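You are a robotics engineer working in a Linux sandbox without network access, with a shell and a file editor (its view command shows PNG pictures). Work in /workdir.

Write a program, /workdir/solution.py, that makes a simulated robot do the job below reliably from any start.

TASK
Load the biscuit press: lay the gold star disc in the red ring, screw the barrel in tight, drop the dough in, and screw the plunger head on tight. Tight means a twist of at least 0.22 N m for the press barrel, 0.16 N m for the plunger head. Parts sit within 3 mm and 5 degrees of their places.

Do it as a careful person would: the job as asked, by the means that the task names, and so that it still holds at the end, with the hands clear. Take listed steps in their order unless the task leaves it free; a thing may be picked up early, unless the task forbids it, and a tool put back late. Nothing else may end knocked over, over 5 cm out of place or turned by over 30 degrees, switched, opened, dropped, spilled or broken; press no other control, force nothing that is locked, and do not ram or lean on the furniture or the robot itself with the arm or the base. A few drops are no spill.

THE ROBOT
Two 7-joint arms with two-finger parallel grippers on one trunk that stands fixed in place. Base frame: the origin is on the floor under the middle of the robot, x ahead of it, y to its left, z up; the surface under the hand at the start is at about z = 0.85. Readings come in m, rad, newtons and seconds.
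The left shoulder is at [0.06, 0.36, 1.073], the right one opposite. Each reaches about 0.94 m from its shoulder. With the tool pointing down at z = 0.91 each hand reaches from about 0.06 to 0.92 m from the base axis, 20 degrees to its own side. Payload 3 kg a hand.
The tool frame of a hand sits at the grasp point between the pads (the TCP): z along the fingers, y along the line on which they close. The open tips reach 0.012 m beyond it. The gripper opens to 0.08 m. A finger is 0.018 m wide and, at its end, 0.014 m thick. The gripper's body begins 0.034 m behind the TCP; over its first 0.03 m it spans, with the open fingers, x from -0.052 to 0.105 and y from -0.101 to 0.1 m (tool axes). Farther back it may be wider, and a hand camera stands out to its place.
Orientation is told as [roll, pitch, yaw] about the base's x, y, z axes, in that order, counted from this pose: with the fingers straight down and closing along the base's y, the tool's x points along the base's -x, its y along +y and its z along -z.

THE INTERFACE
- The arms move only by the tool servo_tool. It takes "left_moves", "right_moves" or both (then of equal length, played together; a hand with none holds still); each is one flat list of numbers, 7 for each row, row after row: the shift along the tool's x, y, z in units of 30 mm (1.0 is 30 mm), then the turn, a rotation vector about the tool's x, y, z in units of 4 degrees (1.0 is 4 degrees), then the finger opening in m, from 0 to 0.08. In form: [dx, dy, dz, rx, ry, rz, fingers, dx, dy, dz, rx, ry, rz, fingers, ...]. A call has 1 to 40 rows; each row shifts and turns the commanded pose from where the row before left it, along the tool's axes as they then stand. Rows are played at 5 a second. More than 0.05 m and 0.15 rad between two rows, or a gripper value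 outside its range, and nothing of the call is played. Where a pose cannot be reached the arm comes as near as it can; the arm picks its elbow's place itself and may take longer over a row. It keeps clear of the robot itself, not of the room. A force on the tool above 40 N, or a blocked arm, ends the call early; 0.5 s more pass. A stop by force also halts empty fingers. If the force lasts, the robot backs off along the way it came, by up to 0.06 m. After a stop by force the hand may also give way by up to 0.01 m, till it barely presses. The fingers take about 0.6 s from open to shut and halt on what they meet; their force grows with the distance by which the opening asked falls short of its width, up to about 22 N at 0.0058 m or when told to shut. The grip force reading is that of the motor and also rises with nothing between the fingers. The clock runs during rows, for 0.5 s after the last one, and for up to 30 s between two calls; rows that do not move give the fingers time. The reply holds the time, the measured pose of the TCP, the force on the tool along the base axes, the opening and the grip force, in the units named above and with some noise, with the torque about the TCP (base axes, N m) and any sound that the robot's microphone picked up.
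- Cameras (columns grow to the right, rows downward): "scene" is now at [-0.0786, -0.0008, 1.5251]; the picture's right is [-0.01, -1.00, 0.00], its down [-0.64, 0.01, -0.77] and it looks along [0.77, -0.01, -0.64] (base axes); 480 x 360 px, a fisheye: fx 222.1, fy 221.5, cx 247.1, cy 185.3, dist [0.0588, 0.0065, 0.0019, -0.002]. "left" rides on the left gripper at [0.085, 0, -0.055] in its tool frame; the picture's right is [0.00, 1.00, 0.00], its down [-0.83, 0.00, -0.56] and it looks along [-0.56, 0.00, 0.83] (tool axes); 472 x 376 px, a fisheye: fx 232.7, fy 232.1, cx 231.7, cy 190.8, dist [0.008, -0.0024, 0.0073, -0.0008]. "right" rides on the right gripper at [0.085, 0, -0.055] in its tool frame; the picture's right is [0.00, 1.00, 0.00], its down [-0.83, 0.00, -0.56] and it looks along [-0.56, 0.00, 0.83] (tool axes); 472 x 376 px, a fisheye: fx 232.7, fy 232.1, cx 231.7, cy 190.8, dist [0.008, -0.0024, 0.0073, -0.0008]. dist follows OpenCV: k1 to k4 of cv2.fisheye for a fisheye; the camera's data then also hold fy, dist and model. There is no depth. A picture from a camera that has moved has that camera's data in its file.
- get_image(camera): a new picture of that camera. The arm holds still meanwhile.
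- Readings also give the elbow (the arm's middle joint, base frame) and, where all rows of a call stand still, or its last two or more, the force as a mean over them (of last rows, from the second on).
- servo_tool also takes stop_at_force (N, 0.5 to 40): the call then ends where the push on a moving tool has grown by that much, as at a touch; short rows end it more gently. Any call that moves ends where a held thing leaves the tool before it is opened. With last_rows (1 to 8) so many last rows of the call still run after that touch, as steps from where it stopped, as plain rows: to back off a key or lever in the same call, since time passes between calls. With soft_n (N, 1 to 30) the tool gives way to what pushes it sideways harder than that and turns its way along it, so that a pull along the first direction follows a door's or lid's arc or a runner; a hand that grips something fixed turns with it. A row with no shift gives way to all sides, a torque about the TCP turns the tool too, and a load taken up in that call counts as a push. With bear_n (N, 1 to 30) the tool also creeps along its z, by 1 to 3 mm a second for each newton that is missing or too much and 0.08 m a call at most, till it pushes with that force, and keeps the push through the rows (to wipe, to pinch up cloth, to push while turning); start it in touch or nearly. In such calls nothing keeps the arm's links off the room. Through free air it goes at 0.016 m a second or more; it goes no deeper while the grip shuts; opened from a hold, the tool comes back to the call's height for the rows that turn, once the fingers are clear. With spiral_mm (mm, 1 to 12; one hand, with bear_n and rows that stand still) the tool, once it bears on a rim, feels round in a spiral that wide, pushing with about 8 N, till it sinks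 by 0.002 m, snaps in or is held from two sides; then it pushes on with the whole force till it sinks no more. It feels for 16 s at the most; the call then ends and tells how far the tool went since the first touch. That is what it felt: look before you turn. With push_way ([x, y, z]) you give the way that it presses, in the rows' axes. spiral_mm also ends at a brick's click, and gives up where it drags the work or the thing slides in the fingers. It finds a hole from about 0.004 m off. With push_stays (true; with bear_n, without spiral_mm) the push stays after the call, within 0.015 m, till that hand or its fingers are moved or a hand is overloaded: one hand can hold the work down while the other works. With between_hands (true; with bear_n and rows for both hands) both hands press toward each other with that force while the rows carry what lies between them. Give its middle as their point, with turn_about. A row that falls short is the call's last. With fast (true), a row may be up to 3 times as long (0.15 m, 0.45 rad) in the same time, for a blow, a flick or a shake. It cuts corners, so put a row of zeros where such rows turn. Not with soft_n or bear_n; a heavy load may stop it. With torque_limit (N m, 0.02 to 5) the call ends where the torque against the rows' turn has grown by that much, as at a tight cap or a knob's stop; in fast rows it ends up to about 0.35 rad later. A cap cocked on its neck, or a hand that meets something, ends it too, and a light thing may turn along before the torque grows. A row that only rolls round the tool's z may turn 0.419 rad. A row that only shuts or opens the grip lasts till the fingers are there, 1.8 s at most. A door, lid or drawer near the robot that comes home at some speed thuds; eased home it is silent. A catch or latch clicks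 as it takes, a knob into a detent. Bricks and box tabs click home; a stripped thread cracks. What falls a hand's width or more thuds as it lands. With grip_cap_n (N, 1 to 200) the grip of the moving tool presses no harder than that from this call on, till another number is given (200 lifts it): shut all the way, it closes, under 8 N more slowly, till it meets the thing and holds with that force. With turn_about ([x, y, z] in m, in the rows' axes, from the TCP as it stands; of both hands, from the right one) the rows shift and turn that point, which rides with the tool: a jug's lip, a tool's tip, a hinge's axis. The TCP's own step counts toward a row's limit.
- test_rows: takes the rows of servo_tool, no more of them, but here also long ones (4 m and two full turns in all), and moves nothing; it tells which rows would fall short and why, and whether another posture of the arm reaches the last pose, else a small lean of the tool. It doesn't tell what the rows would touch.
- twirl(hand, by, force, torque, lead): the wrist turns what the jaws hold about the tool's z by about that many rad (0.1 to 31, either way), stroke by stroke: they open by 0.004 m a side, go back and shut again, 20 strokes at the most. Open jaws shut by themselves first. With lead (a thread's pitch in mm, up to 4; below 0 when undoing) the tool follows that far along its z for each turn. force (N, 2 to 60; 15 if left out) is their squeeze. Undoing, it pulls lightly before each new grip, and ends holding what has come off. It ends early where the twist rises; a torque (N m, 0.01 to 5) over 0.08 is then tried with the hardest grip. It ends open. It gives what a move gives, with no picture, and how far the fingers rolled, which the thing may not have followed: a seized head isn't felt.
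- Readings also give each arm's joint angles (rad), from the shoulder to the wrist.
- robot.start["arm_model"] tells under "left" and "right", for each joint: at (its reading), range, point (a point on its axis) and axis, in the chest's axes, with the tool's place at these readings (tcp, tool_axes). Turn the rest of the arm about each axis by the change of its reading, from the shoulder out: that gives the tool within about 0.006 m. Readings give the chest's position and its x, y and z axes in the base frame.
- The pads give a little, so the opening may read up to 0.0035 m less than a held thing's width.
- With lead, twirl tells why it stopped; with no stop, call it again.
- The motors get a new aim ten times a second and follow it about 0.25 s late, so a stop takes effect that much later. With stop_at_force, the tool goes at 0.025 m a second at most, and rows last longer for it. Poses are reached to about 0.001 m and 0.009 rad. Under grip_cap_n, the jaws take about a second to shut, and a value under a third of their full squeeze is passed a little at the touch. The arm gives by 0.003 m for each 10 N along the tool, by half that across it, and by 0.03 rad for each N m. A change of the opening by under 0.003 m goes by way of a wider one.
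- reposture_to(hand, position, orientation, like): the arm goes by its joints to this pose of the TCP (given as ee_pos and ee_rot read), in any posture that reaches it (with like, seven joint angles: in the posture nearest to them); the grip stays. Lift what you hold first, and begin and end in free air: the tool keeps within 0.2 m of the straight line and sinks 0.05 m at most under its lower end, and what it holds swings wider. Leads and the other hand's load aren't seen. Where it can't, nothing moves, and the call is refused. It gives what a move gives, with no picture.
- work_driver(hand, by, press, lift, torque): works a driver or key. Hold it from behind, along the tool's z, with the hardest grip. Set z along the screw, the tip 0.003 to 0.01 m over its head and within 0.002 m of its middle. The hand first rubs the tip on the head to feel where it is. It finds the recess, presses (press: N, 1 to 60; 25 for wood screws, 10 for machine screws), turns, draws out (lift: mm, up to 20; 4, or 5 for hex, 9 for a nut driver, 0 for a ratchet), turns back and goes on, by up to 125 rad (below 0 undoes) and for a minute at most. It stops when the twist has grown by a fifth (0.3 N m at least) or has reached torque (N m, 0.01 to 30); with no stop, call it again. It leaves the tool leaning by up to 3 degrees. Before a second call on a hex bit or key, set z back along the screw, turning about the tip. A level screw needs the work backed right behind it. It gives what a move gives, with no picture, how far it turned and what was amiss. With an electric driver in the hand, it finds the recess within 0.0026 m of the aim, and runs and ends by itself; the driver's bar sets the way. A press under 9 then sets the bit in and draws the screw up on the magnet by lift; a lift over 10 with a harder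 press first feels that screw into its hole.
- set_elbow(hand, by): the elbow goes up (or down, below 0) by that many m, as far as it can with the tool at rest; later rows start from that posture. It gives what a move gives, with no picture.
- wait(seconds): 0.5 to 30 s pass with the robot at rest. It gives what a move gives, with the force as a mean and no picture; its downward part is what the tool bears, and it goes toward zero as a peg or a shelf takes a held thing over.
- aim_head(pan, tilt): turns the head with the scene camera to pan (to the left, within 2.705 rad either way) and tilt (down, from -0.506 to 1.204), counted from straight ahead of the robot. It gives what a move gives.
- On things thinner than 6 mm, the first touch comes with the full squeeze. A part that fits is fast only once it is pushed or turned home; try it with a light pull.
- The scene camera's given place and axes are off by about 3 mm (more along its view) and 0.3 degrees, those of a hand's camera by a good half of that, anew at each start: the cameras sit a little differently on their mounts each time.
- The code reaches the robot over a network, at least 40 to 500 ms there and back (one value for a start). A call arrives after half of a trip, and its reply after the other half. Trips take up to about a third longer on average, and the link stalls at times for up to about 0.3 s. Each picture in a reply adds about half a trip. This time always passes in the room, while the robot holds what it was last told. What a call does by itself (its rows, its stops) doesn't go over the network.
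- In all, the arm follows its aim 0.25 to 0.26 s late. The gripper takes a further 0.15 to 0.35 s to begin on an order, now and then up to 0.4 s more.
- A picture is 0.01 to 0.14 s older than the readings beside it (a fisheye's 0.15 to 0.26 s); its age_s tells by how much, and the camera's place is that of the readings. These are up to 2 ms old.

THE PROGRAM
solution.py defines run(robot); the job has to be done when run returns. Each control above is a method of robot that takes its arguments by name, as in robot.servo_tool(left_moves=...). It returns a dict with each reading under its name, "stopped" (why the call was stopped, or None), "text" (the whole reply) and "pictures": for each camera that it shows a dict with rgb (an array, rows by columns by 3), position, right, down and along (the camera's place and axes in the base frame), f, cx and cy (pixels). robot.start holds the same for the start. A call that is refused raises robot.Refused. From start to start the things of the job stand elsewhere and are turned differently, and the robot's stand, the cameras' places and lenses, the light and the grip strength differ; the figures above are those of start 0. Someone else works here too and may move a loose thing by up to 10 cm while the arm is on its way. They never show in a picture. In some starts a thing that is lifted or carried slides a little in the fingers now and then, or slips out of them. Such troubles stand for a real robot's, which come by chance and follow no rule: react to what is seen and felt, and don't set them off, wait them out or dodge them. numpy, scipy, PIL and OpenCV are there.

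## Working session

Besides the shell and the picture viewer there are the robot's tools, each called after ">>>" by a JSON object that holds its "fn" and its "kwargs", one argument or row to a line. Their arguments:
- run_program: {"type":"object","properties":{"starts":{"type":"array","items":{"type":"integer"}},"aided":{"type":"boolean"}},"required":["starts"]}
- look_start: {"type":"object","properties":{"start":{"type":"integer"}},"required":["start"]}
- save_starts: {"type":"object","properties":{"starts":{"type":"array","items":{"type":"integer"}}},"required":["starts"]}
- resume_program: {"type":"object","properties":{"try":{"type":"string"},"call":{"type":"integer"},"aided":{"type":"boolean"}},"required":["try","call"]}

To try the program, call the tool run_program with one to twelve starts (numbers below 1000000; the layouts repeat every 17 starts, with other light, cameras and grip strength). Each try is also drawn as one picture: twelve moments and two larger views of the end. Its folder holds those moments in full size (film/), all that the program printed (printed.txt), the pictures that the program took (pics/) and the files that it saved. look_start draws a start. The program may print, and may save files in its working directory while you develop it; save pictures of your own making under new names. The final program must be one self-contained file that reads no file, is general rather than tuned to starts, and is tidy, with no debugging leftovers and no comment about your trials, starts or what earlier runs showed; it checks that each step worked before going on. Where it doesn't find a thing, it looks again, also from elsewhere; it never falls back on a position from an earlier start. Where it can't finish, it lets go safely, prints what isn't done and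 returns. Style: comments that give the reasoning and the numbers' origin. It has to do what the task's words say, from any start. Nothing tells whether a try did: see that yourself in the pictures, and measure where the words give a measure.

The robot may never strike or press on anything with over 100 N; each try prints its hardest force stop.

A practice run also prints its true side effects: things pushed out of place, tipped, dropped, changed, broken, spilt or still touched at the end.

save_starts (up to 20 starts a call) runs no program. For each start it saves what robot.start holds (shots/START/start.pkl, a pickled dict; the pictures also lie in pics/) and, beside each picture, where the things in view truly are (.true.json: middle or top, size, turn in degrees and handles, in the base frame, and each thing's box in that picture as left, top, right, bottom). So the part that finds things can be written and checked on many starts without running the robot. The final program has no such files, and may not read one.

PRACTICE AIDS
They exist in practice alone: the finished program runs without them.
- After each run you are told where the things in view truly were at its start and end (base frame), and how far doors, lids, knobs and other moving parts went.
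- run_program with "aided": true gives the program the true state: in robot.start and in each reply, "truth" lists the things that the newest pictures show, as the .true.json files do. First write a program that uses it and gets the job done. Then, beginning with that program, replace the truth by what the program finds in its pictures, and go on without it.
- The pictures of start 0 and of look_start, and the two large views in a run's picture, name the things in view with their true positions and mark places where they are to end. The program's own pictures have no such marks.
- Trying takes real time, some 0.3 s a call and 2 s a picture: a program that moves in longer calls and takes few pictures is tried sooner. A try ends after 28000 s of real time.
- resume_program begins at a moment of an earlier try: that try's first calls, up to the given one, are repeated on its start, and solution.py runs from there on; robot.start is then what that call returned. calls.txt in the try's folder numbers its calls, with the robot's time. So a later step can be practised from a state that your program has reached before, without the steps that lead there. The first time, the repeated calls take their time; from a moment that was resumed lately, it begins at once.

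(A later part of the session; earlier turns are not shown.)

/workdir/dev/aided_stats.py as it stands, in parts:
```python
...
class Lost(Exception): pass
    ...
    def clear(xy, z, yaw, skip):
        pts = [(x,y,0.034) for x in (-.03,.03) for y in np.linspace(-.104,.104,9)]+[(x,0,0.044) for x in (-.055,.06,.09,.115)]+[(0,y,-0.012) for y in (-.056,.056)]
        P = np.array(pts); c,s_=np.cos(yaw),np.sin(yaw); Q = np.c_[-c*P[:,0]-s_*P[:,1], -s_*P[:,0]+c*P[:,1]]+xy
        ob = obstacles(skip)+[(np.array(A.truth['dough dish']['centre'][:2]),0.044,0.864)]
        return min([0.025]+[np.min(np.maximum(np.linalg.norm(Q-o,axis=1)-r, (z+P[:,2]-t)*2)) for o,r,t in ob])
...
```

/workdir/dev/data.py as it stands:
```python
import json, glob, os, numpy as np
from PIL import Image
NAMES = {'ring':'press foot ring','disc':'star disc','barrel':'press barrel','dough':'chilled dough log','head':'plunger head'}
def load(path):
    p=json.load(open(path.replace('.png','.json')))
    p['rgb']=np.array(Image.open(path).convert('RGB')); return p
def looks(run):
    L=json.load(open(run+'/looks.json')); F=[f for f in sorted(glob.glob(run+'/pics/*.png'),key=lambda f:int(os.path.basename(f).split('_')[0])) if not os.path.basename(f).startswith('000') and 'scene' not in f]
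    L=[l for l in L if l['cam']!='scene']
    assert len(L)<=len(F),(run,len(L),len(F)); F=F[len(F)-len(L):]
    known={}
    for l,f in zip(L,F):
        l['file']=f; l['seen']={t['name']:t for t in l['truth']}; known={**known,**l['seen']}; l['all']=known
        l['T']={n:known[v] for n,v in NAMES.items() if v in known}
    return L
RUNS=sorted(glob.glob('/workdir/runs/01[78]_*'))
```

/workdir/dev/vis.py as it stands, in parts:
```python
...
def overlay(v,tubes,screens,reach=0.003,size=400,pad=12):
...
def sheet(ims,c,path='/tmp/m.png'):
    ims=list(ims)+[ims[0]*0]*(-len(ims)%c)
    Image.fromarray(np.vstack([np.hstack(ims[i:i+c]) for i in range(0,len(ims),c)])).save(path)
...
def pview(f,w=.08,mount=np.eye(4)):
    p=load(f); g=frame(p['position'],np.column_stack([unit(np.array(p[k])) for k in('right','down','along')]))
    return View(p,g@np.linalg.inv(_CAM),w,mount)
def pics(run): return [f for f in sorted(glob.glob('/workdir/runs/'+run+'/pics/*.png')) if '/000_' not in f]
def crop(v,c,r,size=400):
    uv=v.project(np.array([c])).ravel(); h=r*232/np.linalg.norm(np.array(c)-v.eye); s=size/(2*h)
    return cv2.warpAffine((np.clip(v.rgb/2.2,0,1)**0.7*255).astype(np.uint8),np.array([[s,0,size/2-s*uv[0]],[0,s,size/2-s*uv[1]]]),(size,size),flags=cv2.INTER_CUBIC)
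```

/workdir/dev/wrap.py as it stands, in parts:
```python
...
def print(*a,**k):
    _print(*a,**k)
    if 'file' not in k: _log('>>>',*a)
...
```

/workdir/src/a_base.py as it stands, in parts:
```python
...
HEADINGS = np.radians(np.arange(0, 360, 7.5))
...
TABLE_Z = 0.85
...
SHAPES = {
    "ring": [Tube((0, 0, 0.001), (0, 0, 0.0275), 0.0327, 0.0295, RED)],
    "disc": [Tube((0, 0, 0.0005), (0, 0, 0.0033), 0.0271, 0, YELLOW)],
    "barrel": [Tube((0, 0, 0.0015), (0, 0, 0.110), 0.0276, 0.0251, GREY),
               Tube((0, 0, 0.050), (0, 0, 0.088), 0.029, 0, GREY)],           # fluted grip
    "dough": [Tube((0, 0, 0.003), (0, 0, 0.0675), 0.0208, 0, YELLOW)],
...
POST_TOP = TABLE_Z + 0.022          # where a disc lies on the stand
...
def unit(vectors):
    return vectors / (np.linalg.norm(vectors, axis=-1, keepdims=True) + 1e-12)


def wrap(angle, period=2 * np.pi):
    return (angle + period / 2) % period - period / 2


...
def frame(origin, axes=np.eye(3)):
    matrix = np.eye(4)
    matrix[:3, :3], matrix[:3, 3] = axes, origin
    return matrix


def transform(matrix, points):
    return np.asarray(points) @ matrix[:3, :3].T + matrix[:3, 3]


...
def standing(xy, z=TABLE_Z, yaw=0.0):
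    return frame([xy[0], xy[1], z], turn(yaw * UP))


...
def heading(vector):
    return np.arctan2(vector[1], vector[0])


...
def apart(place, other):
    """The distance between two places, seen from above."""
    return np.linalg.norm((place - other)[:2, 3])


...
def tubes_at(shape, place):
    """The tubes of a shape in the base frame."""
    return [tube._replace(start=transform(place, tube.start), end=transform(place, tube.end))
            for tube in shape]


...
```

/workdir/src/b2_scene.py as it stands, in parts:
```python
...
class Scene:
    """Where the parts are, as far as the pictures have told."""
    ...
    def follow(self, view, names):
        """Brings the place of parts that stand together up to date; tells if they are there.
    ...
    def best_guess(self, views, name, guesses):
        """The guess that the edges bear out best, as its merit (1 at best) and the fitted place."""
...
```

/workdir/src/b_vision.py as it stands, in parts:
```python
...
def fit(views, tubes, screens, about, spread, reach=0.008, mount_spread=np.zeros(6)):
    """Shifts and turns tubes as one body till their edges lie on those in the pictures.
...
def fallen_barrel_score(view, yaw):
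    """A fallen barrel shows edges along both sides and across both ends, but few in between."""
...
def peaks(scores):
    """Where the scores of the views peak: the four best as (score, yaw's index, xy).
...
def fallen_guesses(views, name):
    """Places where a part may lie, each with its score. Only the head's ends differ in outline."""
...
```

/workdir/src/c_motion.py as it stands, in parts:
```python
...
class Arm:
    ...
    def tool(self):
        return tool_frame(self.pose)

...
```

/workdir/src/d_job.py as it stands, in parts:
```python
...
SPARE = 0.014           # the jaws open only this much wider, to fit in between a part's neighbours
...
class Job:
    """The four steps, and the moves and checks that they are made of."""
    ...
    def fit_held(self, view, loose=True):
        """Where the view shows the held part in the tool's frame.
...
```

```bash
cd /workdir/dev; python - <<'E'
import json,glob,collections
for r in sorted(glob.glob('/workdir/runs/*/looks.json')):
    L=json.load(open(r)); c=collections.Counter(l.get('tag') for l in L)
    if c.get('look_at_held',0): print(r.split('/')[-2],c.get('pick',0),c.get('look_at_held',0),end=' | ')
L=json.load(open('/workdir/runs/036_start101/looks.json')); print(); print(L[20]['truth'][0]); print(collections.Counter(l.get('tag') for l in L))
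E
grep -h "PICKED\|held " ../runs/02[4-8]*/log.txt | cut -c1-140 | grep barrel | head -60
```

```text
019_start0 0 8 | 021_start14 0 14 | 021_start4 0 8 | 021_start7 0 8 | 023_start20 4 8 | 023_start22 4 8 | 023_start25 4 14 | 023_start27 4 8 | 025_start25 5 8 | 025_start27 4 8 | 025_start28 5 8 | 025_start29 4 8 | 025_start30 5 8 | 025_start33 5 8 | 026_start34 2 2 | 026_start36 2 2 | 026_start38 4 2 | 026_start39 2 2 | 026_start40 3 2 | 026_start41 7 6 | 027_start42 7 8 | 027_start43 6 8 | 027_start44 1 2 | 027_start45 7 8 | 027_start46 7 8 | 027_start47 7 8 | 036_start107 1 2 | 
 69  158.8 PICKED barrel sup 0.83 sight 0.48 err [-0.2  0.7  0. ] tilt 0.0/0 [ 1.3  0.2 87.8] [ 2.6  1.  88.8]
 71  163.3 held barrel sup 0.87 sight 0.48 err [ 1.2 -0.3  0.3] tilt 1.5/1 foot in tool [-0.7 -0.4 88. ]
 73  165.7 held barrel sup 0.87 sight 0.46 err [ 0.1 -0.8  0.2] tilt 0.2/1 foot in tool [-0.9 -0.5 87.7]
 64  147.4 PICKED barrel sup 0.79 sight 0.47 err [ 1.3  1.3 -0. ] tilt 0.0/0 [-0.1  1.5 87.2] [-0.3  0.3 87.5]
 66  150.5 held barrel sup 0.80 sight 0.49 err [ 0.2  1.6 -0.2] tilt 0.7/0 foot in tool [ 0.6  1.8 87.2]
 68  152.4 held barrel sup 0.73 sight 0.49 err [-1.   0.9  1.6] tilt 0.9/0 foot in tool [ 1.1  2.1 85.9]
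 73  146.7 PICKED barrel sup 0.86 sight 0.49 err [-0.4  1.1 -0. ] tilt 0.0/0 [ 1.   0.5 88.6] [ 0.5  1.1 88.8]
 75  149.7 held barrel sup 0.90 sight 0.50 err [-1.   0.4 -0. ] tilt 0.7/0 foot in tool [ 1.9 -0.4 88.9]
 77  151.5 held barrel sup 0.88 sight 0.50 err [-0.8  0.4  0.3] tilt 0.3/1 foot in tool [ 1.6 -0.3 88.7]
 63  130.0 PICKED barrel sup 0.55 sight 0.48 err [0.1 1.2 0. ] tilt 0.0/0 [-0.9  0.2 87.5] [-0.5  1.2 83.2]
 65  134.6 held barrel sup 0.76 sight 0.48 err [ 1.2  0.7 -1.4] tilt 1.5/1 foot in tool [-0.4 -1.  89.2]
 67  136.6 held barrel sup 0.88 sight 0.48 err [ 2.1  1.9 -4.1] tilt 1.7/1 foot in tool [-0.9 -1.2 91.1]
 70  166.0 PICKED barrel sup 0.76 sight 0.43 err [-0.3 -0.2  0. ] tilt 0.0/0 [-1.1 -0.1 88.1] [-0.4  0.3 88.8]
 72  172.4 held barrel sup 0.86 sight 0.43 err [ 0.1 -0.3 -0. ] tilt 0.4/0 foot in tool [-1.6 -0.2 88. ]
 74  175.4 held barrel sup 0.85 sight 0.43 err [-0.2 -0.1 -0.2] tilt 0.1/0 foot in tool [-1.1 -0.5 87.7]
 75  169.1 PICKED barrel sup 0.79 sight 0.49 err [0.4 0.8 0. ] tilt 0.0/0 [ 0.2  0.5 87.6] [ 0.6  0.3 88. ]
 77  173.6 held barrel sup 0.87 sight 0.49 err [1.1 0.6 0.8] tilt 0.4/0 foot in tool [-0.3  1.  87.3]
 79  175.9 held barrel sup 0.87 sight 0.49 err [ 0.8 -0.1  0.4] tilt 0.2/0 foot in tool [ 0.2  0.7 87.2]
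 63  129.9 PICKED barrel sup 0.85 sight 0.45 err [-0.8  0.5  0. ] tilt 0.0/0 [-0.4  0.  87.7] [-0.2 -0.1 87.7]
 66  138.4 held barrel sup 0.85 sight 0.45 err [-39.4  65.9  95.6] tilt 0.1/90 foot in tool [-0.4  0.  87.7]
 62  127.6 PICKED barrel sup 0.65 sight 0.51 err [-0.6  1.1  0. ] tilt 0.0/0 [ 0.5  0.4 89.1] [-3.6 -1.  86.3]
 65  135.8 held barrel sup 0.65 sight 0.51 err [-44.4  53.   69.3] tilt 0.5/0 foot in tool [ 0.5  0.4 89.1]
119  247.4 PICKED barrel sup 0.82 sight 0.48 err [1. 0. 0.] tilt 0.0/0 [ 0.3  1.  87.7] [ 2.   1.3 88.2]
122  254.7 held barrel sup 0.82 sight 0.48 err [-94.7  26.4  72. ] tilt 0.3/0 foot in tool [ 0.3  1.  87.7]
 64  136.7 PICKED barrel sup 0.70 sight 0.48 err [ 0.9  1.5 -0. ] tilt 0.0/0 [ 0.7  1.3 87.9] [-0.7  1.  87.7]
 67  144.8 held barrel sup 0.70 sight 0.48 err [-40.  165.2  70.9] tilt 0.2/0 foot in tool [ 0.7  1.3 87.9]
 82  182.3 PICKED barrel sup 0.81 sight 0.52 err [ 0.2 -0.3 -0. ] tilt 0.0/0 [ 0.9 -0.2 87.7] [-0.5 -0.2 87.9]
 85  190.6 held barrel sup 0.81 sight 0.52 err [-87.3  67.   72.3] tilt 0.2/0 foot in tool [ 0.9 -0.2 87.7]
 85  199.8 PICKED barrel sup 0.85 sight 0.48 err [-0.1  0.3  0. ] tilt 0.0/0 [-0.4  0.2 88.3] [-1.2 -0.4 88. ]
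 87  204.2 held barrel sup 0.84 sight 0.48 err [-0.1  1.6 -0.5] tilt 0.6/0 foot in tool [ 0.8  1.1 88.2]
 89  206.8 held barrel sup 0.85 sight 0.48 err [ 0.6  1.5 -0.8] tilt 0.3/1 foot in tool [ 0.8  1.  88.9]
 80  163.6 PICKED barrel sup 0.84 sight 0.48 err [-0.3  0.5 -0. ] tilt 0.0/0 [ 0.6 -0.3 88. ] [ 0.2 -0.3 88.3]
 82  167.8 held barrel sup 0.88 sight 0.48 err [-0.8  0.4 -0.4] tilt 0.3/0 foot in tool [ 0.6 -0.2 88.2]
 84  169.9 held barrel sup 0.89 sight 0.50 err [-0.9 -0.1 -0.5] tilt 0.2/0 foot in tool [ 1.1 -0.5 87.8]
 70  143.7 PICKED barrel sup 0.79 sight 0.48 err [-0.7  0.3  0. ] tilt 0.0/0 [-0.7  0.4 87.8] [-0.5 -0.8 87.7]
 72  149.2 held barrel sup 0.83 sight 0.48 err [-1.2  0.2 -0.4] tilt 0.1/0 foot in tool [-0.4  0.8 88.1]
 74  152.0 held barrel sup 0.83 sight 0.47 err [-1.7  0.7  0.1] tilt 0.3/0 foot in tool [-0.3  1.3 87.7]
 74  162.5 PICKED barrel sup 0.87 sight 0.47 err [-0.6  0.6  0. ] tilt 0.0/0 [ 0.3  0.2 88.3] [-0.8 -0.  88.5]
 76  165.9 held barrel sup 0.87 sight 0.48 err [-0.7  0.7 -0. ] tilt 0.3/0 foot in tool [ 0.9  0.4 87.9]
 78  168.0 held barrel sup 0.88 sight 0.48 err [-1.1  1.4 -0.3] tilt 0.2/0 foot in tool [ 1.3  0.4 88.2]
 68  143.2 PICKED barrel sup 0.77 sight 0.48 err [-1.   0.7 -0. ] tilt 0.0/0 [-0.   0.5 88.2] [-0.1 -0.1 87.8]
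 71  152.2 held barrel sup 0.77 sight 0.48 err [-155.6  160.6   90.4] tilt 0.3/0 foot in tool [-0.   0.5 88.2]
 91  200.3 PICKED barrel sup 0.78 sight 0.50 err [ 0.4 -0.2 -0. ] tilt 0.0/0 [ 0.6 -0.  88.2] [ 1.1 -0.3 87.5]
 93  204.3 held barrel sup 0.89 sight 0.52 err [ 0.8 -0.2 -0.3] tilt 0.2/0 foot in tool [ 0.7  0.3 88.5]
 95  206.5 held barrel sup 0.90 sight 0.52 err [ 0.8  0.1 -0.2] tilt 0.2/0 foot in tool [ 0.8  0.3 88.8]
 78  176.8 PICKED barrel sup 0.63 sight 0.48 err [-0.3 -0.5 -0. ] tilt 0.0/0 [ 0.4 -1.1 88.1] [-1.5  2.4 89. ]
 80  183.4 held barrel sup 0.87 sight 0.45 err [-0.7 -1.8  0.3] tilt 2.4/0 foot in tool [ 1.8 -4.4 87.6]
 82  186.2 held barrel sup 0.87 sight 0.45 err [-1.1 -0.7 -0. ] tilt 0.3/2 foot in tool [ 2.1 -4.3 88. ]Traceback (most recent call last):
  File "<stdin>", line 5, in <module>
IndexError: list index out of range
```

```bash
cd /workdir/dev; cat > held_data.py <<'E'
"""Collects (pick, carried, hover) picture triples from all runs -> held.pkl"""
from vis import *
out=[]
ZP={'barrel':.938,'head':.949,'dough':.904,'disc':.8765}; W={'barrel':.055,'head':.013,'dough':.041,'disc':.0535}
for r in sorted(glob.glob('/workdir/runs/02[3-7]_*')+glob.glob('/workdir/runs/03[57]_*')):
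    run=r.split('/')[-1]; F=[f for f in pics(run) if 'scene' not in f]; F.sort(key=lambda f:int(f.split('/')[-1].split('_')[0]))
    T=[]
    for f in F:
        p=json.load(open(f.replace('.png','.json'))); g=frame(p['position'],np.column_stack([unit(np.array(p[k])) for k in('right','down','along')])); T.append(g@np.linalg.inv(vis_CAM))
    side=[f.split('_')[-1][:-4] for f in F]; mount={}
    for i in range(len(F)-2):
        if len(set(side[i:i+3]))>1: continue
        z=[t[2,3] for t in T[i:i+3]]; yaw=[heading(t[:,0]) for t in T[i:i+3]]
        if all(abs(x-1.03)<.005 for x in z) and all(abs(abs(wrap(a-b))-2.1)<.1 for a,b in zip(yaw,yaw[1:])):
            V=[pview(f) for f in F[i:i+3]]; ring=standing(T[i+1][:2,3])
            f=fit(V,tubes_at(SHAPES['ring'],ring),[],ring,spread=[.01,.01,0,0,0,0],mount_spread=[0.002, 0.002, 0.003, 0.003, 0.003, 0.003])
            if f.support>.75: mount[side[i]]=f.mount
            continue
        if side[i] not in mount or -T[i][2,2]<.995: continue
        for n,z0 in ZP.items():
            lift=z[2]-z[0]; want={'barrel':.032,'head':.13,'dough':.085,'disc':.018}[n]
            if abs(z[0]-z0)<.003 and abs(lift-want)<.012 and z[1]>z[2]+.005 and apart(T[i+1],T[i+2])<.015 and apart(T[i],T[i+1])>.03:
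                out.append(dict(run=run,name=n,files=F[i:i+3],before=F[i-1],mount=mount[side[i]],w=W[n]))
pickle.dump(out,open('held.pkl','wb'))
import collections; print(collections.Counter(o['name'] for o in out))
E
sed -i 's/vis_CAM/CAMF/' held_data.py; echo 'CAMF=_CAM' >> vis.py; time python held_data.py
```

```text
Counter({'disc': 41, 'barrel': 38, 'dough': 28, 'head': 24})
real	0m20.024s
user	0m15.051s
sys	0m0.746s
```

```bash
cd /workdir/dev; cat > t_held.py <<'E'
from vis import *
D=pickle.load(open('held.pkl','rb')); name=sys.argv[1]
class A: pass
np.set_printoptions(precision=1,linewidth=220)
def six(a,b):
    "change of a against b in the tool frame: at the TCP's height, at the foot, tilt x/y in deg"
    s=a@np.linalg.inv(b); return np.r_[s[:3,3]*1000,np.degrees(Rotation.from_matrix(s[:3,:3]).as_rotvec()[:2])]
def f5(x): return '['+' '.join('%5.1f'%v for v in x)+']'
_fit=fit; S=[]
def fit(*a,**k): r=_fit(*a,**k); S.append(r.support); return r
for d in D:
    if d['name']!=name: continue
    V=[pview(f,d['w'],d['mount']) for f in d['files']]; sc=Scene()
    z=POST_TOP if name=='disc' else TABLE_Z
    sc.places={name:standing(V[0].tool[:2,3],z,heading(V[0].tool[:,0]))}
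    sc.follow(pview(d['before'],d['w']+SPARE,d['mount']),[name])
    j=Job.__new__(Job); j.scene=sc; h=j.held=A(); h.name=name
    h.grip=h.seen=np.linalg.inv(V[0].tool)@sc.places[name]; S.clear()
    try:
        g0,s0=j.fit_held(V[0],False),j.fit_held(V[0]); h.seen=g0
        s1=j.fit_held(V[1]); s2=j.fit_held(V[2])
    except Trouble: print(d['run'],'trouble'); continue
    print(d['run'][-8:],'g0 %5.1f %5.1f'%tuple(g0[:2,3]*1000),*(f5(six(s,g0))+' foot %4.1f'%((s-g0)[0,3]*1000) for s in (s0,s1,s2)),' '.join('%.2f'%s for s in S))
E
python t_held.py barrel
```

```text
_start20 g0  -0.2   0.6 [  1.2   0.2  -0.8  -0.3  -0.1] foot  1.0 [ -0.0   0.1   0.5  -0.1   0.5] foot  0.8 [  0.4   0.1   0.1  -0.1   0.4] foot  1.0 
_start22 g0  -0.2   0.5 [ -0.7  -0.0   0.3   0.2  -0.3] foot -1.2 [ -0.7   0.0   0.4   0.5   0.1] foot -0.6 [ -0.7   0.1   0.2   0.5   0.2] foot -0.3 
_start25 g0   1.2   0.1 [ -0.7   0.0   1.5  -0.5   1.7] foot  1.9 [ -1.2  -0.1   0.8  -0.1   0.3] foot -0.8 [ -1.1  -0.0   0.8  -0.0   0.3] foot -0.6 
_start27 g0   1.3   1.5 [ -0.1  -0.2  -0.0   0.7  -0.0] foot -0.1 [  0.3  -0.2  -0.1   0.1   0.1] foot  0.5 [  2.4  -0.7  -1.8  -0.1  -0.9] foot  1.1 
_start25 g0   2.0   0.2 [ -0.4   0.1   1.0  -0.5   1.1] foot  1.4 [ -1.2   0.2   0.8  -0.0   0.2] foot -0.9 [ -0.9   0.1   0.5   0.1   0.1] foot -0.7 
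_start27 g0   1.1   1.1 [ -0.2  -0.2   0.2   0.6   0.1] foot -0.1 [  0.0  -0.2   0.4   0.1   0.3] foot  0.5 [  1.2  -0.5  -0.8  -0.2  -0.2] foot  0.9 
_start28 g0   1.4   0.4 [ -0.3   0.0   0.1  -0.2  -0.2] foot -0.5 [ -0.3  -0.1   0.4  -0.0   0.0] foot -0.2 [ -0.3  -0.1   0.5  -0.0   0.1] foot -0.2 
_start29 g0   0.2  -0.1 [  2.6  -0.6  -2.8  -0.2  -2.1] foot -0.6 [  3.0  -0.6  -2.7  -0.4  -1.3] foot  1.0 [  1.8  -0.4  -1.7  -0.3  -0.7] foot  0.8 
_start30 g0  -0.7  -0.5 [ -0.4   0.1   0.7  -0.2   0.6] foot  0.5 [ -0.6   0.1   0.8  -0.2   0.4] foot  0.0 [ -0.5   0.1   0.7  -0.1   0.6] foot  0.3 
_start33 g0   1.2   0.6 [ -0.4  -0.1  -0.1   0.3  -0.5] foot -1.1 [  0.2   0.2  -0.2   0.0   0.0] foot  0.3 [  0.2   0.2  -0.1   0.1   0.1] foot  0.3 
_start41 g0   0.1  -0.2 [ -0.0  -0.1  -0.3   0.3  -0.5] foot -0.7 [ -0.2   0.2  -0.0  -0.1   0.2] foot  0.1 [ -0.2   0.2   0.1  -0.1   0.2] foot  0.1 
_start42 g0   0.7  -0.3 [ -0.4   0.0   0.4  -0.0   0.0] foot -0.4 [ -0.3   0.1   0.4  -0.3   0.0] foot -0.3 [ -0.2  -0.0   0.4  -0.2   0.1] foot  0.0 
_start43 g0  -1.1   0.3 [  0.0  -0.2   0.0   0.6   0.1] foot  0.1 [  0.1  -0.2   0.1   0.5   0.3] foot  0.5 [  0.2  -0.1   0.1   0.4   0.4] foot  0.8 
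_start45 g0   0.4   0.1 [ -0.5  -0.1   0.3  -0.0  -0.3] foot -1.0 [ -0.2   0.1   0.1   0.0  -0.0] foot -0.3 [ -0.2   0.1   0.2   0.0  -0.0] foot -0.3 
_start46 g0   1.6   0.3 [  1.3   0.1  -1.2   0.2  -0.5] foot  0.5 [  0.8  -0.1  -0.3   0.1  -0.2] foot  0.5 [  0.9  -0.1  -0.3  -0.0  -0.2] foot  0.7 
_start47 g0   1.1  -0.7 [  0.2   0.0   0.7  -2.1  -1.2] foot -1.8 [ -0.3   0.0   0.6  -0.2   0.0] foot -0.2 [ -0.2   0.1   0.5  -0.1   0.1] foot -0.0 
start100 g0  -0.3   0.4 [  0.4   0.0  -0.2  -0.0   0.2] foot  0.7 [  0.7   0.1  -0.3   0.1  -0.1] foot  0.5 [  0.9   0.0  -0.3   0.1  -0.2] foot  0.6 
start101 g0   0.8   0.7 [  6.1   1.9  -5.4   0.3  -3.0] foot  1.5 [ -0.1   0.4  -0.2   0.1   0.1] foot  0.0 [ -0.1   0.4  -0.3   0.2   0.2] foot  0.2 
start102 g0   0.8   0.2 [ -0.3  -0.0   0.3   0.2   0.0] foot -0.3 [ -0.1  -0.1   0.2   0.1   0.1] foot  0.0 [ -0.1  -0.1   0.2  -0.0   0.2] foot  0.2 
start103 g0   1.7  -0.3 [ -0.1   0.1  -0.1  -0.3  -0.3] foot -0.5 [  0.6   0.1  -0.5  -0.1  -0.2] foot  0.3 [  0.6   0.1  -0.4  -0.0  -0.2] foot  0.4 
start104 g0   0.6   0.3 [ -0.6  -0.2   0.4   0.5  -0.2] foot -0.9 [ -0.3  -0.1   0.3   0.2  -0.0] foot -0.3 [  0.8   0.2  -0.6   0.6  -0.5] foot  0.0 
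start105 g0   0.8  -0.6 [  0.3   0.1  -0.5  -0.3  -0.3] foot -0.1 [  0.1  -0.1  -0.2   0.0   0.1] foot  0.3 [  0.1  -0.1  -0.1   0.0   0.3] foot  0.6 
start106 g0  -1.4   0.7 [ -0.4  -0.2   0.5   0.5   0.2] foot -0.1 [ -0.1  -0.1   0.4   0.2   0.2] foot  0.2 [  0.2  -0.1   0.2   0.2   0.1] foot  0.4 
start108 g0  -1.1  -0.0 [  0.4  -0.3  -0.6   0.6  -0.5] foot -0.3 [  1.0  -0.2  -0.7   0.2   0.1] foot  1.1 [  0.9  -0.2  -0.6   0.2   0.2] foot  1.2 
start109 g0   0.2   0.8 [ -0.2  -0.1  -0.4   0.5  -0.8] foot -1.4 [  0.2   0.2  -0.4   0.1  -0.4] foot -0.3 [  0.4   0.2  -0.4   0.1  -0.2] foot  0.0 
start110 g0   2.1   0.2 [  0.2   0.1  -0.6  -0.4  -0.8] foot -1.1 [  0.6  -0.1  -0.4  -0.1  -0.4] foot -0.0 [  0.5   0.0  -0.4  -0.0  -0.4] foot -0.1 
start111 g0   0.0  -0.4 [  0.8  -0.1  -0.5   0.3   0.2] foot  1.2 [  1.0  -0.1  -0.3   0.4   0.4] foot  1.5 [  0.9  -0.0  -0.2   0.1   0.4] foot  1.5 
start112 g0   1.1   0.6 [  0.2  -0.5   1.4  -0.5  -0.5] foot -0.5 [  0.2  -0.1   0.1   0.5   0.2] foot  0.6 [  0.4  -0.0   0.1   0.3   0.2] foot  0.7 
start113 g0   0.5   0.9 [  0.0   0.2   0.2  -0.7   0.2] foot  0.3 [ -0.3  -0.1   0.4  -0.2  -0.0] foot -0.3 [ -0.2  -0.1   0.3  -0.1   0.0] foot -0.2 
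start114 g0   0.8   0.3 [  0.3  -0.1  -0.3   0.4  -0.2] foot -0.1 [  0.5  -0.1  -0.4   0.4   0.1] foot  0.6 [  0.5  -0.1  -0.5   0.3   0.1] foot  0.7 
start115 g0   3.4  -0.0 [ -0.8   0.4  -1.2  -0.8  -2.3] foot -4.3 [ -3.3   1.1   0.4   0.3   0.0] foot -3.3 [ -3.2   1.1  -0.1   0.4   0.2] foot -3.0 
start116 g0   1.4   1.0 [  0.5  -0.0  -0.4   0.2   0.2] foot  0.7 [  0.8  -0.1  -0.6   0.2  -0.1] foot  0.7 [  0.8  -0.1  -0.5   0.1   0.1] foot  1.0 
start117 g0   0.6   0.5 [  1.0   0.1  -0.9  -0.0  -0.3] foot  0.5 [  0.9   0.2  -0.7  -0.2  -0.0] foot  0.9 [  0.9   0.1  -0.6  -0.2   0.2] foot  1.1 
start118 g0  -1.0  -0.1 [  1.0  -0.0  -0.8   0.0  -0.2] foot  0.8 [  0.4   0.1   0.2  -0.2   0.4] foot  1.0 [  0.6   0.2  -0.1  -0.1   0.5] foot  1.3 
start120 g0  -0.5   0.2 [  0.1   0.0   0.2  -0.1   0.4] foot  0.8 [  0.3  -0.1  -0.1  -0.1  -0.0] foot  0.3 [  0.4  -0.0  -0.1  -0.0   0.0] foot  0.4 
start121 g0   0.6   0.7 [  1.2   0.4  -1.5   0.8  -1.5] foot -1.2 [  0.2  -0.1  -0.2   0.6  -0.1] foot -0.0 [  0.1  -0.0  -0.2   0.3   0.1] foot  0.2 
start122 g0  -1.4   0.8 [  0.7  -0.1  -0.9   0.3  -0.7] foot -0.3 [  1.0  -0.4  -0.9   0.7  -0.2] foot  0.7 [  1.0  -0.3  -0.9   0.7  -0.1] foot  0.8 
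start123 g0   0.1   0.2 [  0.2   0.1  -0.0  -0.1   0.3] foot  0.6 [  0.5   0.0   0.1  -0.1   0.0] foot  0.6 [  0.6  -0.0   0.1  -0.2   0.0] foot  0.7 
```

```bash
cd /workdir/dev; python t_held.py head
```

```text
_start22 g0   0.1  -0.7 [ -0.1   1.0  -0.9   0.6   0.5] foot  0.7 [ -0.0   0.3  -1.1   0.2   0.5] foot  0.8 [ -0.2   0.4  -0.9   0.3   0.5] foot  0.8 
_start25 g0  -1.0  -0.2 [ -0.8   0.3  -0.1   0.2   0.6] foot  0.3 [ -0.1   0.1  -0.9   0.2   0.5] foot  0.8 [ -0.0   0.1  -1.0   0.2   0.5] foot  0.8 
_start25 g0  -0.6   1.0 [ -0.6  -0.3  -0.3  -0.2   0.6] foot  0.4 [ -0.1  -0.3  -0.7  -0.1   0.5] foot  0.7 [ -0.1  -0.2  -0.7  -0.1   0.5] foot  0.7 
_start27 g0   0.7   0.5 [ -0.9   0.5  -0.1   0.3   0.7] foot  0.3 [ -0.5   0.6  -2.3  -1.7   0.4] foot  0.2 [ -0.6   0.3  -2.2  -1.9   0.4] foot  0.1 
_start29 g0   0.7  -0.4 [ -0.1   0.1  -0.3   0.1   0.3] foot  0.4 [  0.5   0.3  -0.9   0.2   0.1] foot  0.7 [  0.5   0.3  -0.9   0.3   0.2] foot  0.8 
_start30 g0  -0.3   0.2 [ -0.6  -0.3  -0.1  -0.2   0.5] foot  0.2 [ -0.5  -0.2  -2.4   4.4   0.6] foot  0.5 [ -0.7  -0.2  -2.2   4.4   0.6] foot  0.4 
_start42 g0   1.2  -0.5 [ -0.2   0.5  -0.5   0.3   0.4] foot  0.5 [  0.3   0.3  -1.0   0.2   0.2] foot  0.7 [  0.4   0.4  -1.0   0.3   0.2] foot  0.7 
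_start45 g0   1.0   0.1 [ -0.0   0.3  -0.6   0.2   0.3] foot  0.4 [  0.3   0.3  -0.9   0.2   0.2] foot  0.7 [  0.4   0.3  -1.0   0.2   0.2] foot  0.8 
_start46 g0  -0.2   0.8 [ -0.0  -0.1  -0.5  -0.1   0.3] foot  0.5 [  0.2  -0.0  -0.7  -0.1   0.3] foot  0.8 [  0.1  -0.1  -0.6  -0.1   0.3] foot  0.7 
_start47 g0  -0.2   0.5 [  0.2   0.3  -1.2   0.2   0.4] foot  0.8 [  0.0   0.3  -1.0   0.3   0.5] foot  0.9 [  0.0   0.3  -1.0   0.2   0.5] foot  0.9 
start100 g0   0.6   0.4 [  0.3  -0.2  -0.9  -0.1   0.2] foot  0.6 [  0.2  -0.2  -0.8  -0.1   0.3] foot  0.7 [  0.1  -0.1  -0.7  -0.1   0.2] foot  0.5 
start103 g0  -0.1   1.1 [  0.0  -1.1  -0.8  -0.7   0.4] foot  0.6 [  0.1  -0.9  -0.8  -0.6   0.4] foot  0.8 [ -0.1  -0.9  -0.7  -0.6   0.5] foot  0.7 
start106 g0  -0.8  -1.1 [ -0.2   0.8  -0.7   0.5   0.5] foot  0.5 [ -0.2   0.4  -0.7   0.2   0.5] foot  0.6 [ -0.2   0.4  -0.7   0.2   0.5] foot  0.6 
start108 g0   0.4   0.5 [  0.2   0.3  -1.1   0.2   0.4] foot  0.8 [  0.1   0.2  -0.8   0.2   0.4] foot  0.8 [  0.2   0.1  -0.8   0.1   0.4] foot  0.8 
start110 g0  -0.4   0.1 [  0.2   0.1  -0.7   0.1   0.2] foot  0.6 [  0.6   0.2  -1.1   0.2   0.2] foot  0.9 [  0.5   0.2  -1.0   0.1   0.2] foot  0.8 
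start111 g0  -1.4  -1.2 [ -0.3   0.8  -0.8   0.6   0.6] foot  0.7 [  0.1   0.9  -1.2   0.4   0.6] foot  1.0 [  0.1   0.8  -1.2   0.4   0.6] foot  1.1 
start112 g0   0.7  -0.7 [ -0.0   1.0  -1.0   0.6   0.5] foot  0.7 [  0.1   0.8  -1.1   0.5   0.4] foot  0.8 [  0.1   0.8  -1.0   0.5   0.4] foot  0.9 
start113 g0  -0.6  -0.8 [ -0.1   0.0  -0.2   0.0   0.2] foot  0.3 [  0.3   0.0  -0.6  -0.1   0.3] foot  0.8 [  0.3   0.0  -0.7  -0.1   0.3] foot  0.7 
start114 g0   0.5  -0.3 [ -0.3   0.3  -0.3   0.2   0.4] foot  0.3 [  0.4   0.3  -0.9   0.2   0.2] foot  0.8 [  0.6   0.3  -1.1   0.2   0.2] foot  0.9 
start115 g0  -0.5   0.3 [ -0.3   0.4  -0.3   0.3   0.4] foot  0.4 [ -0.3   0.1   2.7  -6.6   0.7] foot  0.9 [ -0.3   0.2   2.8  -6.6   0.6] foot  0.8 
start116 g0   0.3   0.7 [  0.5  -0.1  -1.1  -0.1   0.2] foot  0.8 [  0.5  -0.1  -1.1  -0.1   0.2] foot  0.9 [  0.6   0.0  -1.1  -0.0   0.2] foot  0.9 
start117 g0   0.4  -0.4 [ -0.1   0.2  -0.8   0.1   0.4] foot  0.6 [ -0.2   0.2  -0.8   0.1   0.5] foot  0.7 [ -0.1   0.1  -0.9   0.1   0.5] foot  0.7 
start120 g0   0.4   0.2 [ -0.3   0.3  -0.7   0.2   0.5] foot  0.6 [ -0.2   0.2   1.6   3.1   0.5] foot  0.7 [ -0.3   0.2   1.7   3.1   0.5] foot  0.6 
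start123 g0   0.6  -0.5 [  0.3   1.2  -1.1   0.8   0.3] foot  0.9 [  0.5   0.9  -1.3   0.6   0.3] foot  1.0 [  0.5   0.9  -1.3   0.6   0.3] foot  0.9 
```

```bash
cd /workdir/dev; python t_held.py dough | cut -c1-160 | head -16; python t_held.py disc | cut -c1-160 | head -16; grep -h "feel_down True.*foot \[" ../runs/02[4-7]*/log.txt | awk '{gsub(/\]/,""); print $NF}' | sort | tr '\n' ' '
```

```text
023_start20 trouble
023_start22 trouble
025_start25 trouble
025_start27 trouble
025_start29 trouble
025_start30 trouble
_start33 g0   0.9   0.8 [  1.8   0.2  -2.1   0.2  -1.0] foot  0.8 [  1.6   0.5  -1.9   0.7  -0.8] foot  0.8 [  2.3   0.5  -1.9   0.8  -2.7] foot -0.2 
027_start42 trouble
027_start43 trouble
027_start46 trouble
027_start47 trouble
035_start101 trouble
035_start102 trouble
035_start103 trouble
035_start104 trouble
035_start105 trouble
_start20 g0  -0.2   0.3 [ -1.0   0.0   0.7  -0.3  -1.5] foot -1.1 [ -0.1   0.0  -0.1  -1.1  -0.4] foot -0.1 [ -0.4   0.1   0.3  -0.8  -0.7] foot -0.5 
_start22 g0   0.8   0.3 [ -0.1  -0.0   0.1  -0.0  -0.7] foot -0.2 [ -0.8   0.1   0.6  -1.3  -1.3] foot -0.9 [ -0.7   0.1   0.5  -1.2  -1.0] foot -0.8 
_start25 g0  -0.7  -0.2 [ -0.8   0.2   0.9  -1.3  -2.2] foot -1.0 [ -0.4   0.3   0.5  -1.0  -1.5] foot -0.6 [  0.2   0.5   0.1  -0.6  -1.3] foot  0.1 
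_start27 g0  -1.1  -0.1 [  0.6   0.2  -0.3   0.7  -0.9] foot  0.5 [ -0.1   0.3   0.0  -0.8  -0.8] foot -0.2 [  0.1   0.3  -0.2  -0.8  -0.7] foot  0.1 
_start25 g0  -0.2  -0.4 [ -0.6   0.2   0.5  -1.8  -1.9] foot -0.8 [ -0.2   0.4   0.2  -1.2  -1.4] foot -0.4 [  0.2   0.5   0.0  -0.8  -1.4] foot  0.0 
_start27 g0  -0.9   0.4 [ -0.9   0.0   0.7   1.5  -1.3] foot -1.0 [ -0.6   0.0   0.0   0.9   0.3] foot -0.6 [ -0.5   0.0  -0.1   1.0   0.4] foot -0.5 
_start29 g0  -0.6   0.5 [  0.1  -0.1  -0.1  -0.6   0.2] foot  0.2 [ -0.5   0.3   0.7   0.1  -0.8] foot -0.5 [  0.3   0.2  -0.1   0.3  -0.2] foot  0.3 
_start30 g0  -0.5  -0.3 [ -0.1   0.0   0.1  -0.1  -0.9] foot -0.2 [  0.4  -0.1  -0.5  -0.7   0.3] foot  0.4 [  0.6   0.1  -0.5  -0.2   0.2] foot  0.6 
_start33 g0  -1.1   1.0 [  0.4   0.0  -0.4   0.2   0.1] foot  0.4 [  0.4  -0.2  -0.2   0.6   0.1] foot  0.4 [  0.5  -0.0  -0.1   0.8  -0.1] foot  0.5 
_start34 g0   1.2   0.3 [  0.1   0.0  -0.2   0.1  -0.6] foot  0.1 [  0.2  -0.0  -0.2  -0.3  -0.3] foot  0.1 [  0.7   0.0  -0.9  -0.1   0.8] foot  0.8 
_start36 g0  -0.8   0.8 [ -1.3  -0.0   1.2   0.3  -1.5] foot -1.4 [ -0.7   0.0   0.8   0.2  -0.9] foot -0.8 [ -0.5  -0.1   0.4  -0.2  -0.1] foot -0.6 
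_start39 g0   1.4   0.3 [ -0.4  -0.0   0.3  -0.4  -0.9] foot -0.4 [ -0.6  -0.2   0.4  -1.1  -1.1] foot -0.6 [ -0.6  -0.1   0.4  -0.9  -0.8] foot -0.7 
_start40 g0  -1.4   0.6 [ -0.4  -0.1   0.7  -0.0  -2.0] foot -0.6 [  0.2  -0.2   0.1  -0.0  -1.0] foot  0.1 [  0.3  -0.0   0.1   0.1  -0.9] foot  0.3 
_start41 g0   0.2   0.4 [ -0.9  -0.0   0.7   0.0  -1.2] foot -0.9 [ -0.1  -0.2   0.2  -0.5  -0.5] foot -0.1 [  0.4  -0.2  -0.2  -0.5  -0.2] foot  0.4 
_start42 g0  -1.0  -0.5 [ -0.1   0.4   0.5   0.4  -1.4] foot -0.2 [ -0.0   0.0   0.6  -0.4  -1.5] foot -0.2 [  0.0   0.0   0.5  -0.2  -1.5] foot -0.1 
_start43 g0   0.3   0.4 [ -0.9   0.0   0.7   0.4  -0.6] foot -0.9 [ -0.2   0.0  -0.1   0.6   0.9] foot -0.2 [  0.1   0.1  -0.4   0.6   1.4] foot  0.2 
0.8489 0.8496 0.8497 0.8498 0.8498 0.8499 0.8499 0.8499 0.85 0.8501 0.8502 0.8604 0.8714 0.8714 0.8729 0.8732 0.8738 0.874 0.8741 0.8741 0.8743 0.8743 0.8746 0.8746 0.8747 0.8758 0.8767 0.885 0.885 0.8851 0.8851 0.8851 0.8852 0.8853 0.8853 0.8856 0.8856 0.8856 0.886 0.8864 0.8868 0.8869 0.887 0.8872 0.8873 0.8944 0.9311 0.9316 0.9332 0.9332 0.9334 0.9336 0.9339 0.9341 0.9343 0.935 0.9351 0.9352 0.972 0.9722 0.9722 0.9722 0.9724 0.9725 0.9726 0.9726 0.9727 0.9727 0.9728 
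```

```bash
cd /workdir/dev; python - <<'E'
from vis import *
P=pics('037_start119'); P.sort(key=lambda f:int(f.split('/')[-1].split('_')[0]))
ims=[]
for i,f in enumerate(P[18:50]):
    v=pview(f); print(f.split('/')[-1],np.round(v.tool[:3,3],3),np.round(v.tool[:3,2],2),end=' | ')
    if v.tool[2,3]<1.1 and 'right' in f and len(ims)<9:
        im=np.array(Image.open(f).convert('RGB')); cv2.putText(im,f.split('/')[-1],(100,20),0,.6,(255,255,0),1); ims.append(im)
sheet(ims,3)
E
```

```text
065_left.png [0.62 0.07 0.9 ] [ 0.02 -0.02 -1.  ] | 071_left.png [0.62 0.07 0.94] [ 0.02 -0.02 -1.  ] | 076_right.png [ 0.56 -0.19  1.03] [ 0.01  0.   -1.  ] | 080_right.png [ 0.56 -0.19  0.99] [ 0.01  0.   -1.  ] | 084_right.png [ 0.56 -0.19  0.94] [-0.  0. -1.] | 092_left.png [0.58 0.09 1.15] [ 0.01  0.   -1.  ] | 094_left.png [0.58 0.27 1.15] [ 0.01  0.   -1.  ] | 098_right.png [ 0.58 -0.09  1.15] [ 0.01  0.   -1.  ] | 100_right.png [ 0.58 -0.27  1.15] [ 0.01  0.   -1.  ] | 104_left.png [0.62 0.07 0.95] [ 0. -0. -1.] | 109_right.png [ 0.57 -0.21  1.03] [-0.05  0.11 -0.99] | 112_right.png [ 0.57 -0.22  0.94] [-0.05  0.11 -0.99] | 125_right.png [ 0.62 -0.36  1.03] [-0.7  -0.01 -0.71] | 129_left.png [0.58 0.09 1.15] [ 0.01  0.   -1.  ] | 132_left.png [0.58 0.27 1.15] [ 0.01  0.   -1.  ] | 135_right.png [ 0.58 -0.09  1.15] [ 0.  0. -1.] | 137_right.png [ 0.58 -0.27  1.15] [ 0.  0. -1.] | 142_left.png [0.62 0.07 0.95] [ 0. -0. -1.] | 146_right.png [ 0.62 -0.35  1.03] [-0.7  -0.05 -0.71] | 151_left.png [0.58 0.09 1.15] [ 0.  0. -1.] | 153_left.png [0.58 0.27 1.15] [ 0.01 -0.   -1.  ] | 156_right.png [ 0.58 -0.09  1.15] [ 0.01 -0.   -1.  ] | 158_right.png [ 0.58 -0.27  1.15] [ 0.01 -0.   -1.  ] | 163_left.png [0.62 0.07 0.95] [ 0. -0. -1.] | 167_right.png [ 0.62 -0.36  1.03] [-0.7  -0.02 -0.71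] | 171_left.png [0.58 0.09 1.15] [ 0.01  0.   -1.  ] | 173_left.png [0.58 0.27 1.15] [ 0.01  0.   -1.  ] | 176_right.png [ 0.58 -0.09  1.15] [ 0.  0. -1.] | 178_right.png [ 0.58 -0.27  1.15] [ 0.   -0.01 -1.  ] | 181_right.png [0.62 0.07 0.95] [ 0.  0. -1.] | 184_right.png [ 0.63 -0.36  1.03] [-0.71 -0.02 -0.71] | 188_left.png [0.58 0.09 1.15] [ 0.  0. -1.] | 
```

View /tmp/m.png

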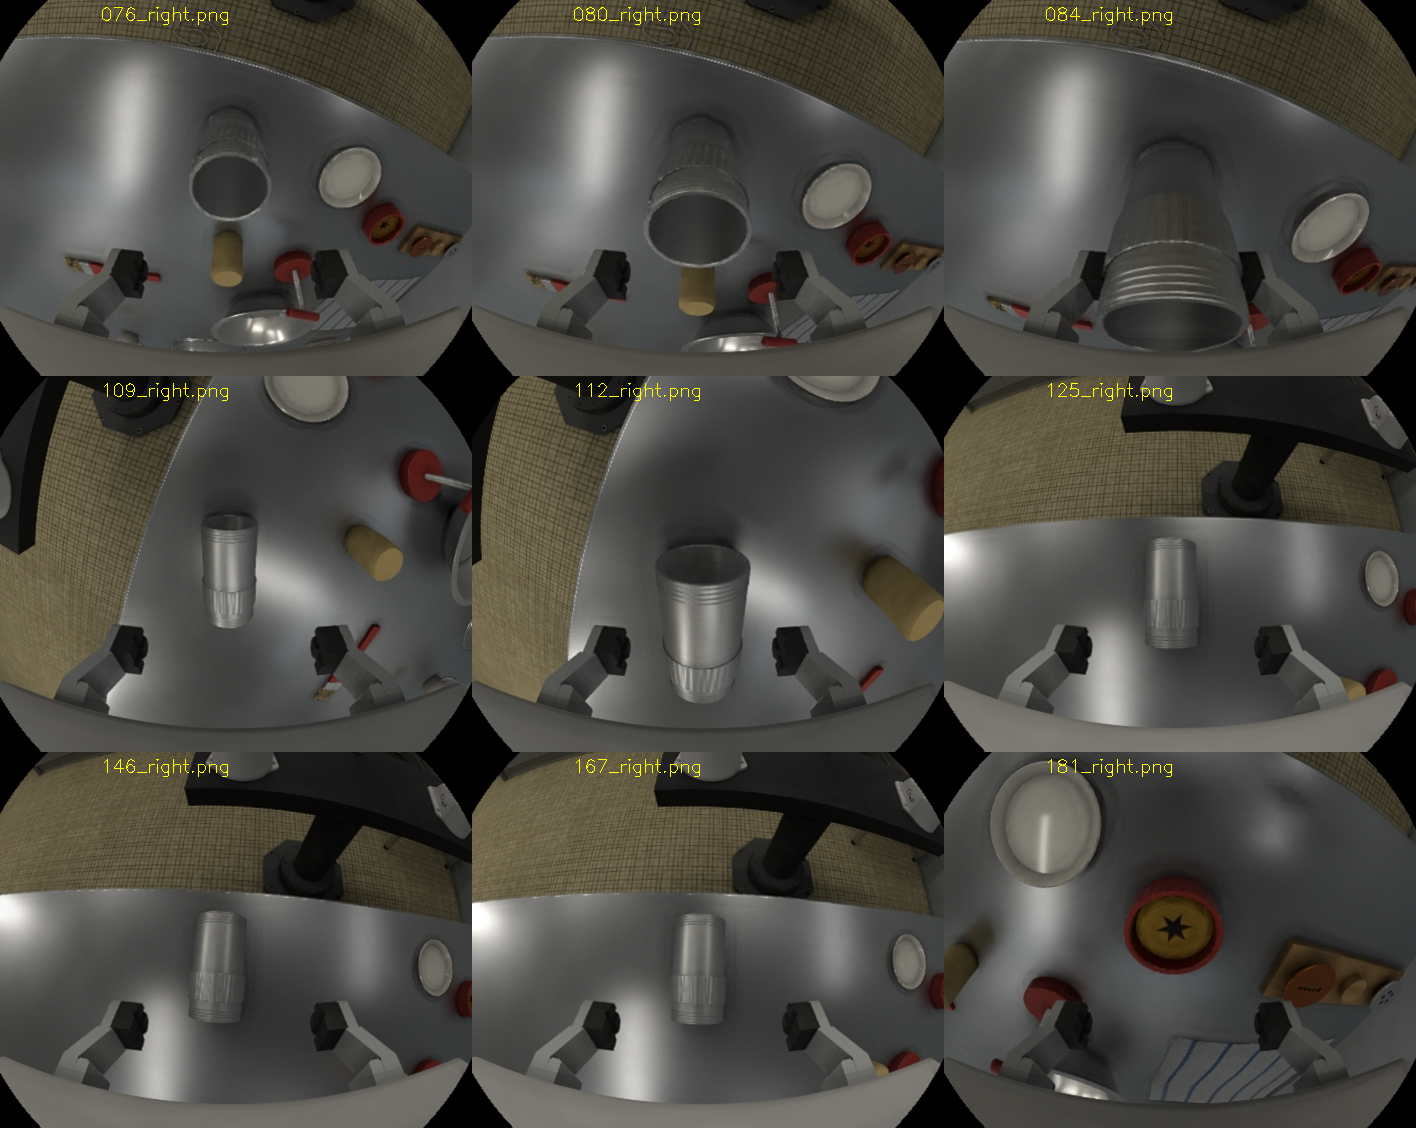

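```bash
cd /workdir/dev
cat > /tmp/a.py <<'E'
import sys; sys.path.insert(0,'/workdir/dev')
from vis import *
np.set_printoptions(precision=3)
def sp(run): P=pics(run); P.sort(key=lambda f:int(f.split('/')[-1].split('_')[0])); return P
P=sp('037_start119'); sc=Scene(); S=[f for f in P if 129<=int(f.split('/')[-1][:3])<=137]
V=[pview(f) for f in S]
for s,p in fallen_guesses(V,'barrel'): print(s,p[:3,3],p[:3,2])
m,p=sc.best_guess(V,'barrel',fallen_guesses(V,'barrel')); print(m,transform(p,(0,0,.055)),p[:3,2])
ims=[]
for n in (125,146,167,184):
    v=pview('/workdir/runs/037_start119/pics/%d_right.png'%n)
    f=fit([v],tubes_at(SHAPES['barrel'],p),[],frame(p[:3,3]),[.005,.005,.003,.03,.03,.1]); print(n,f.support,f.in_sight,transform(f.shift@p,(0,0,.055)))
    ims.append(overlay(v,tubes_at(SHAPES['barrel'],f.shift@p),[],size=400))
P=sp('037_start121'); S=[f for f in P if 102<=int(f.split('/')[-1][:3])<=111]
V=[pview(f) for f in S]; ims+=[crop(v,(.59,-.044,.89),.1) for v in V]
for v in V:
    sco=[[fallen_barrel_score(v,y) for y in HEADINGS[:24]]]
    print([(round(float(s),2),i*7.5,xy) for s,i,xy in peaks(np.array(sco))], np.max(np.array(sco)[0][:,100:150,235:280]))
V=[pview(f) for f in sp('035_start105')[-10:-6]]; ims+=[crop(v,(.724,.141,.883),.1) for v in V]
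sheet(ims,4)
E
python /tmp/a.py
```

```text
0.9271041 [ 0.529 -0.364  0.878] [1. 0. 0.]
0.77946925 [0.851 0.29  0.878] [1. 0. 0.]
0.7595704 [ 0.943 -0.012  0.878] [1. 0. 0.]
0.75713146 [ 0.864 -0.097  0.878] [0.259 0.966 0.   ]
0.4886611614176375 [ 0.581 -0.366  0.88 ] [ 1.     0.012 -0.014]
125 0.5010853349435378 0.875 [ 0.582 -0.365  0.88 ]
146 0.5018485750235188 0.875 [ 0.582 -0.366  0.88 ]
167 0.527790752635424 0.875 [ 0.582 -0.366  0.88 ]
184 0.5407189710301699 0.875 [ 0.582 -0.365  0.88 ]
[(0.9, np.float64(0.0), array([ 0.694, -0.104])), (0.87, np.float64(7.5), array([ 0.602, -0.05 ])), (0.75, np.float64(172.5), array([ 0.584, -0.108])), (0.75, np.float64(0.0), array([0.928, 0.2  ]))] 0.86990345
[(0.85, np.float64(37.5), array([0.582, 0.008])), (0.82, np.float64(172.5), array([ 0.584, -0.048])), (0.76, np.float64(75.0), array([ 0.844, -0.052])), (0.75, np.float64(75.0), array([ 0.966, -0.19 ]))] 0.8179748
[(0.88, np.float64(0.0), array([ 0.638, -0.246])), (0.86, np.float64(15.0), array([ 0.606, -0.042])), (0.75, np.float64(0.0), array([0.838, 0.202])), (0.73, np.float64(7.5), array([0.858, 0.204]))] 0.86273754
[(0.89, np.float64(30.0), array([ 0.596, -0.032])), (0.87, np.float64(0.0), array([ 0.604, -0.4  ])), (0.82, np.float64(30.0), array([ 0.608, -0.066])), (0.82, np.float64(0.0), array([0.844, 0.024]))] 0.89283526
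```

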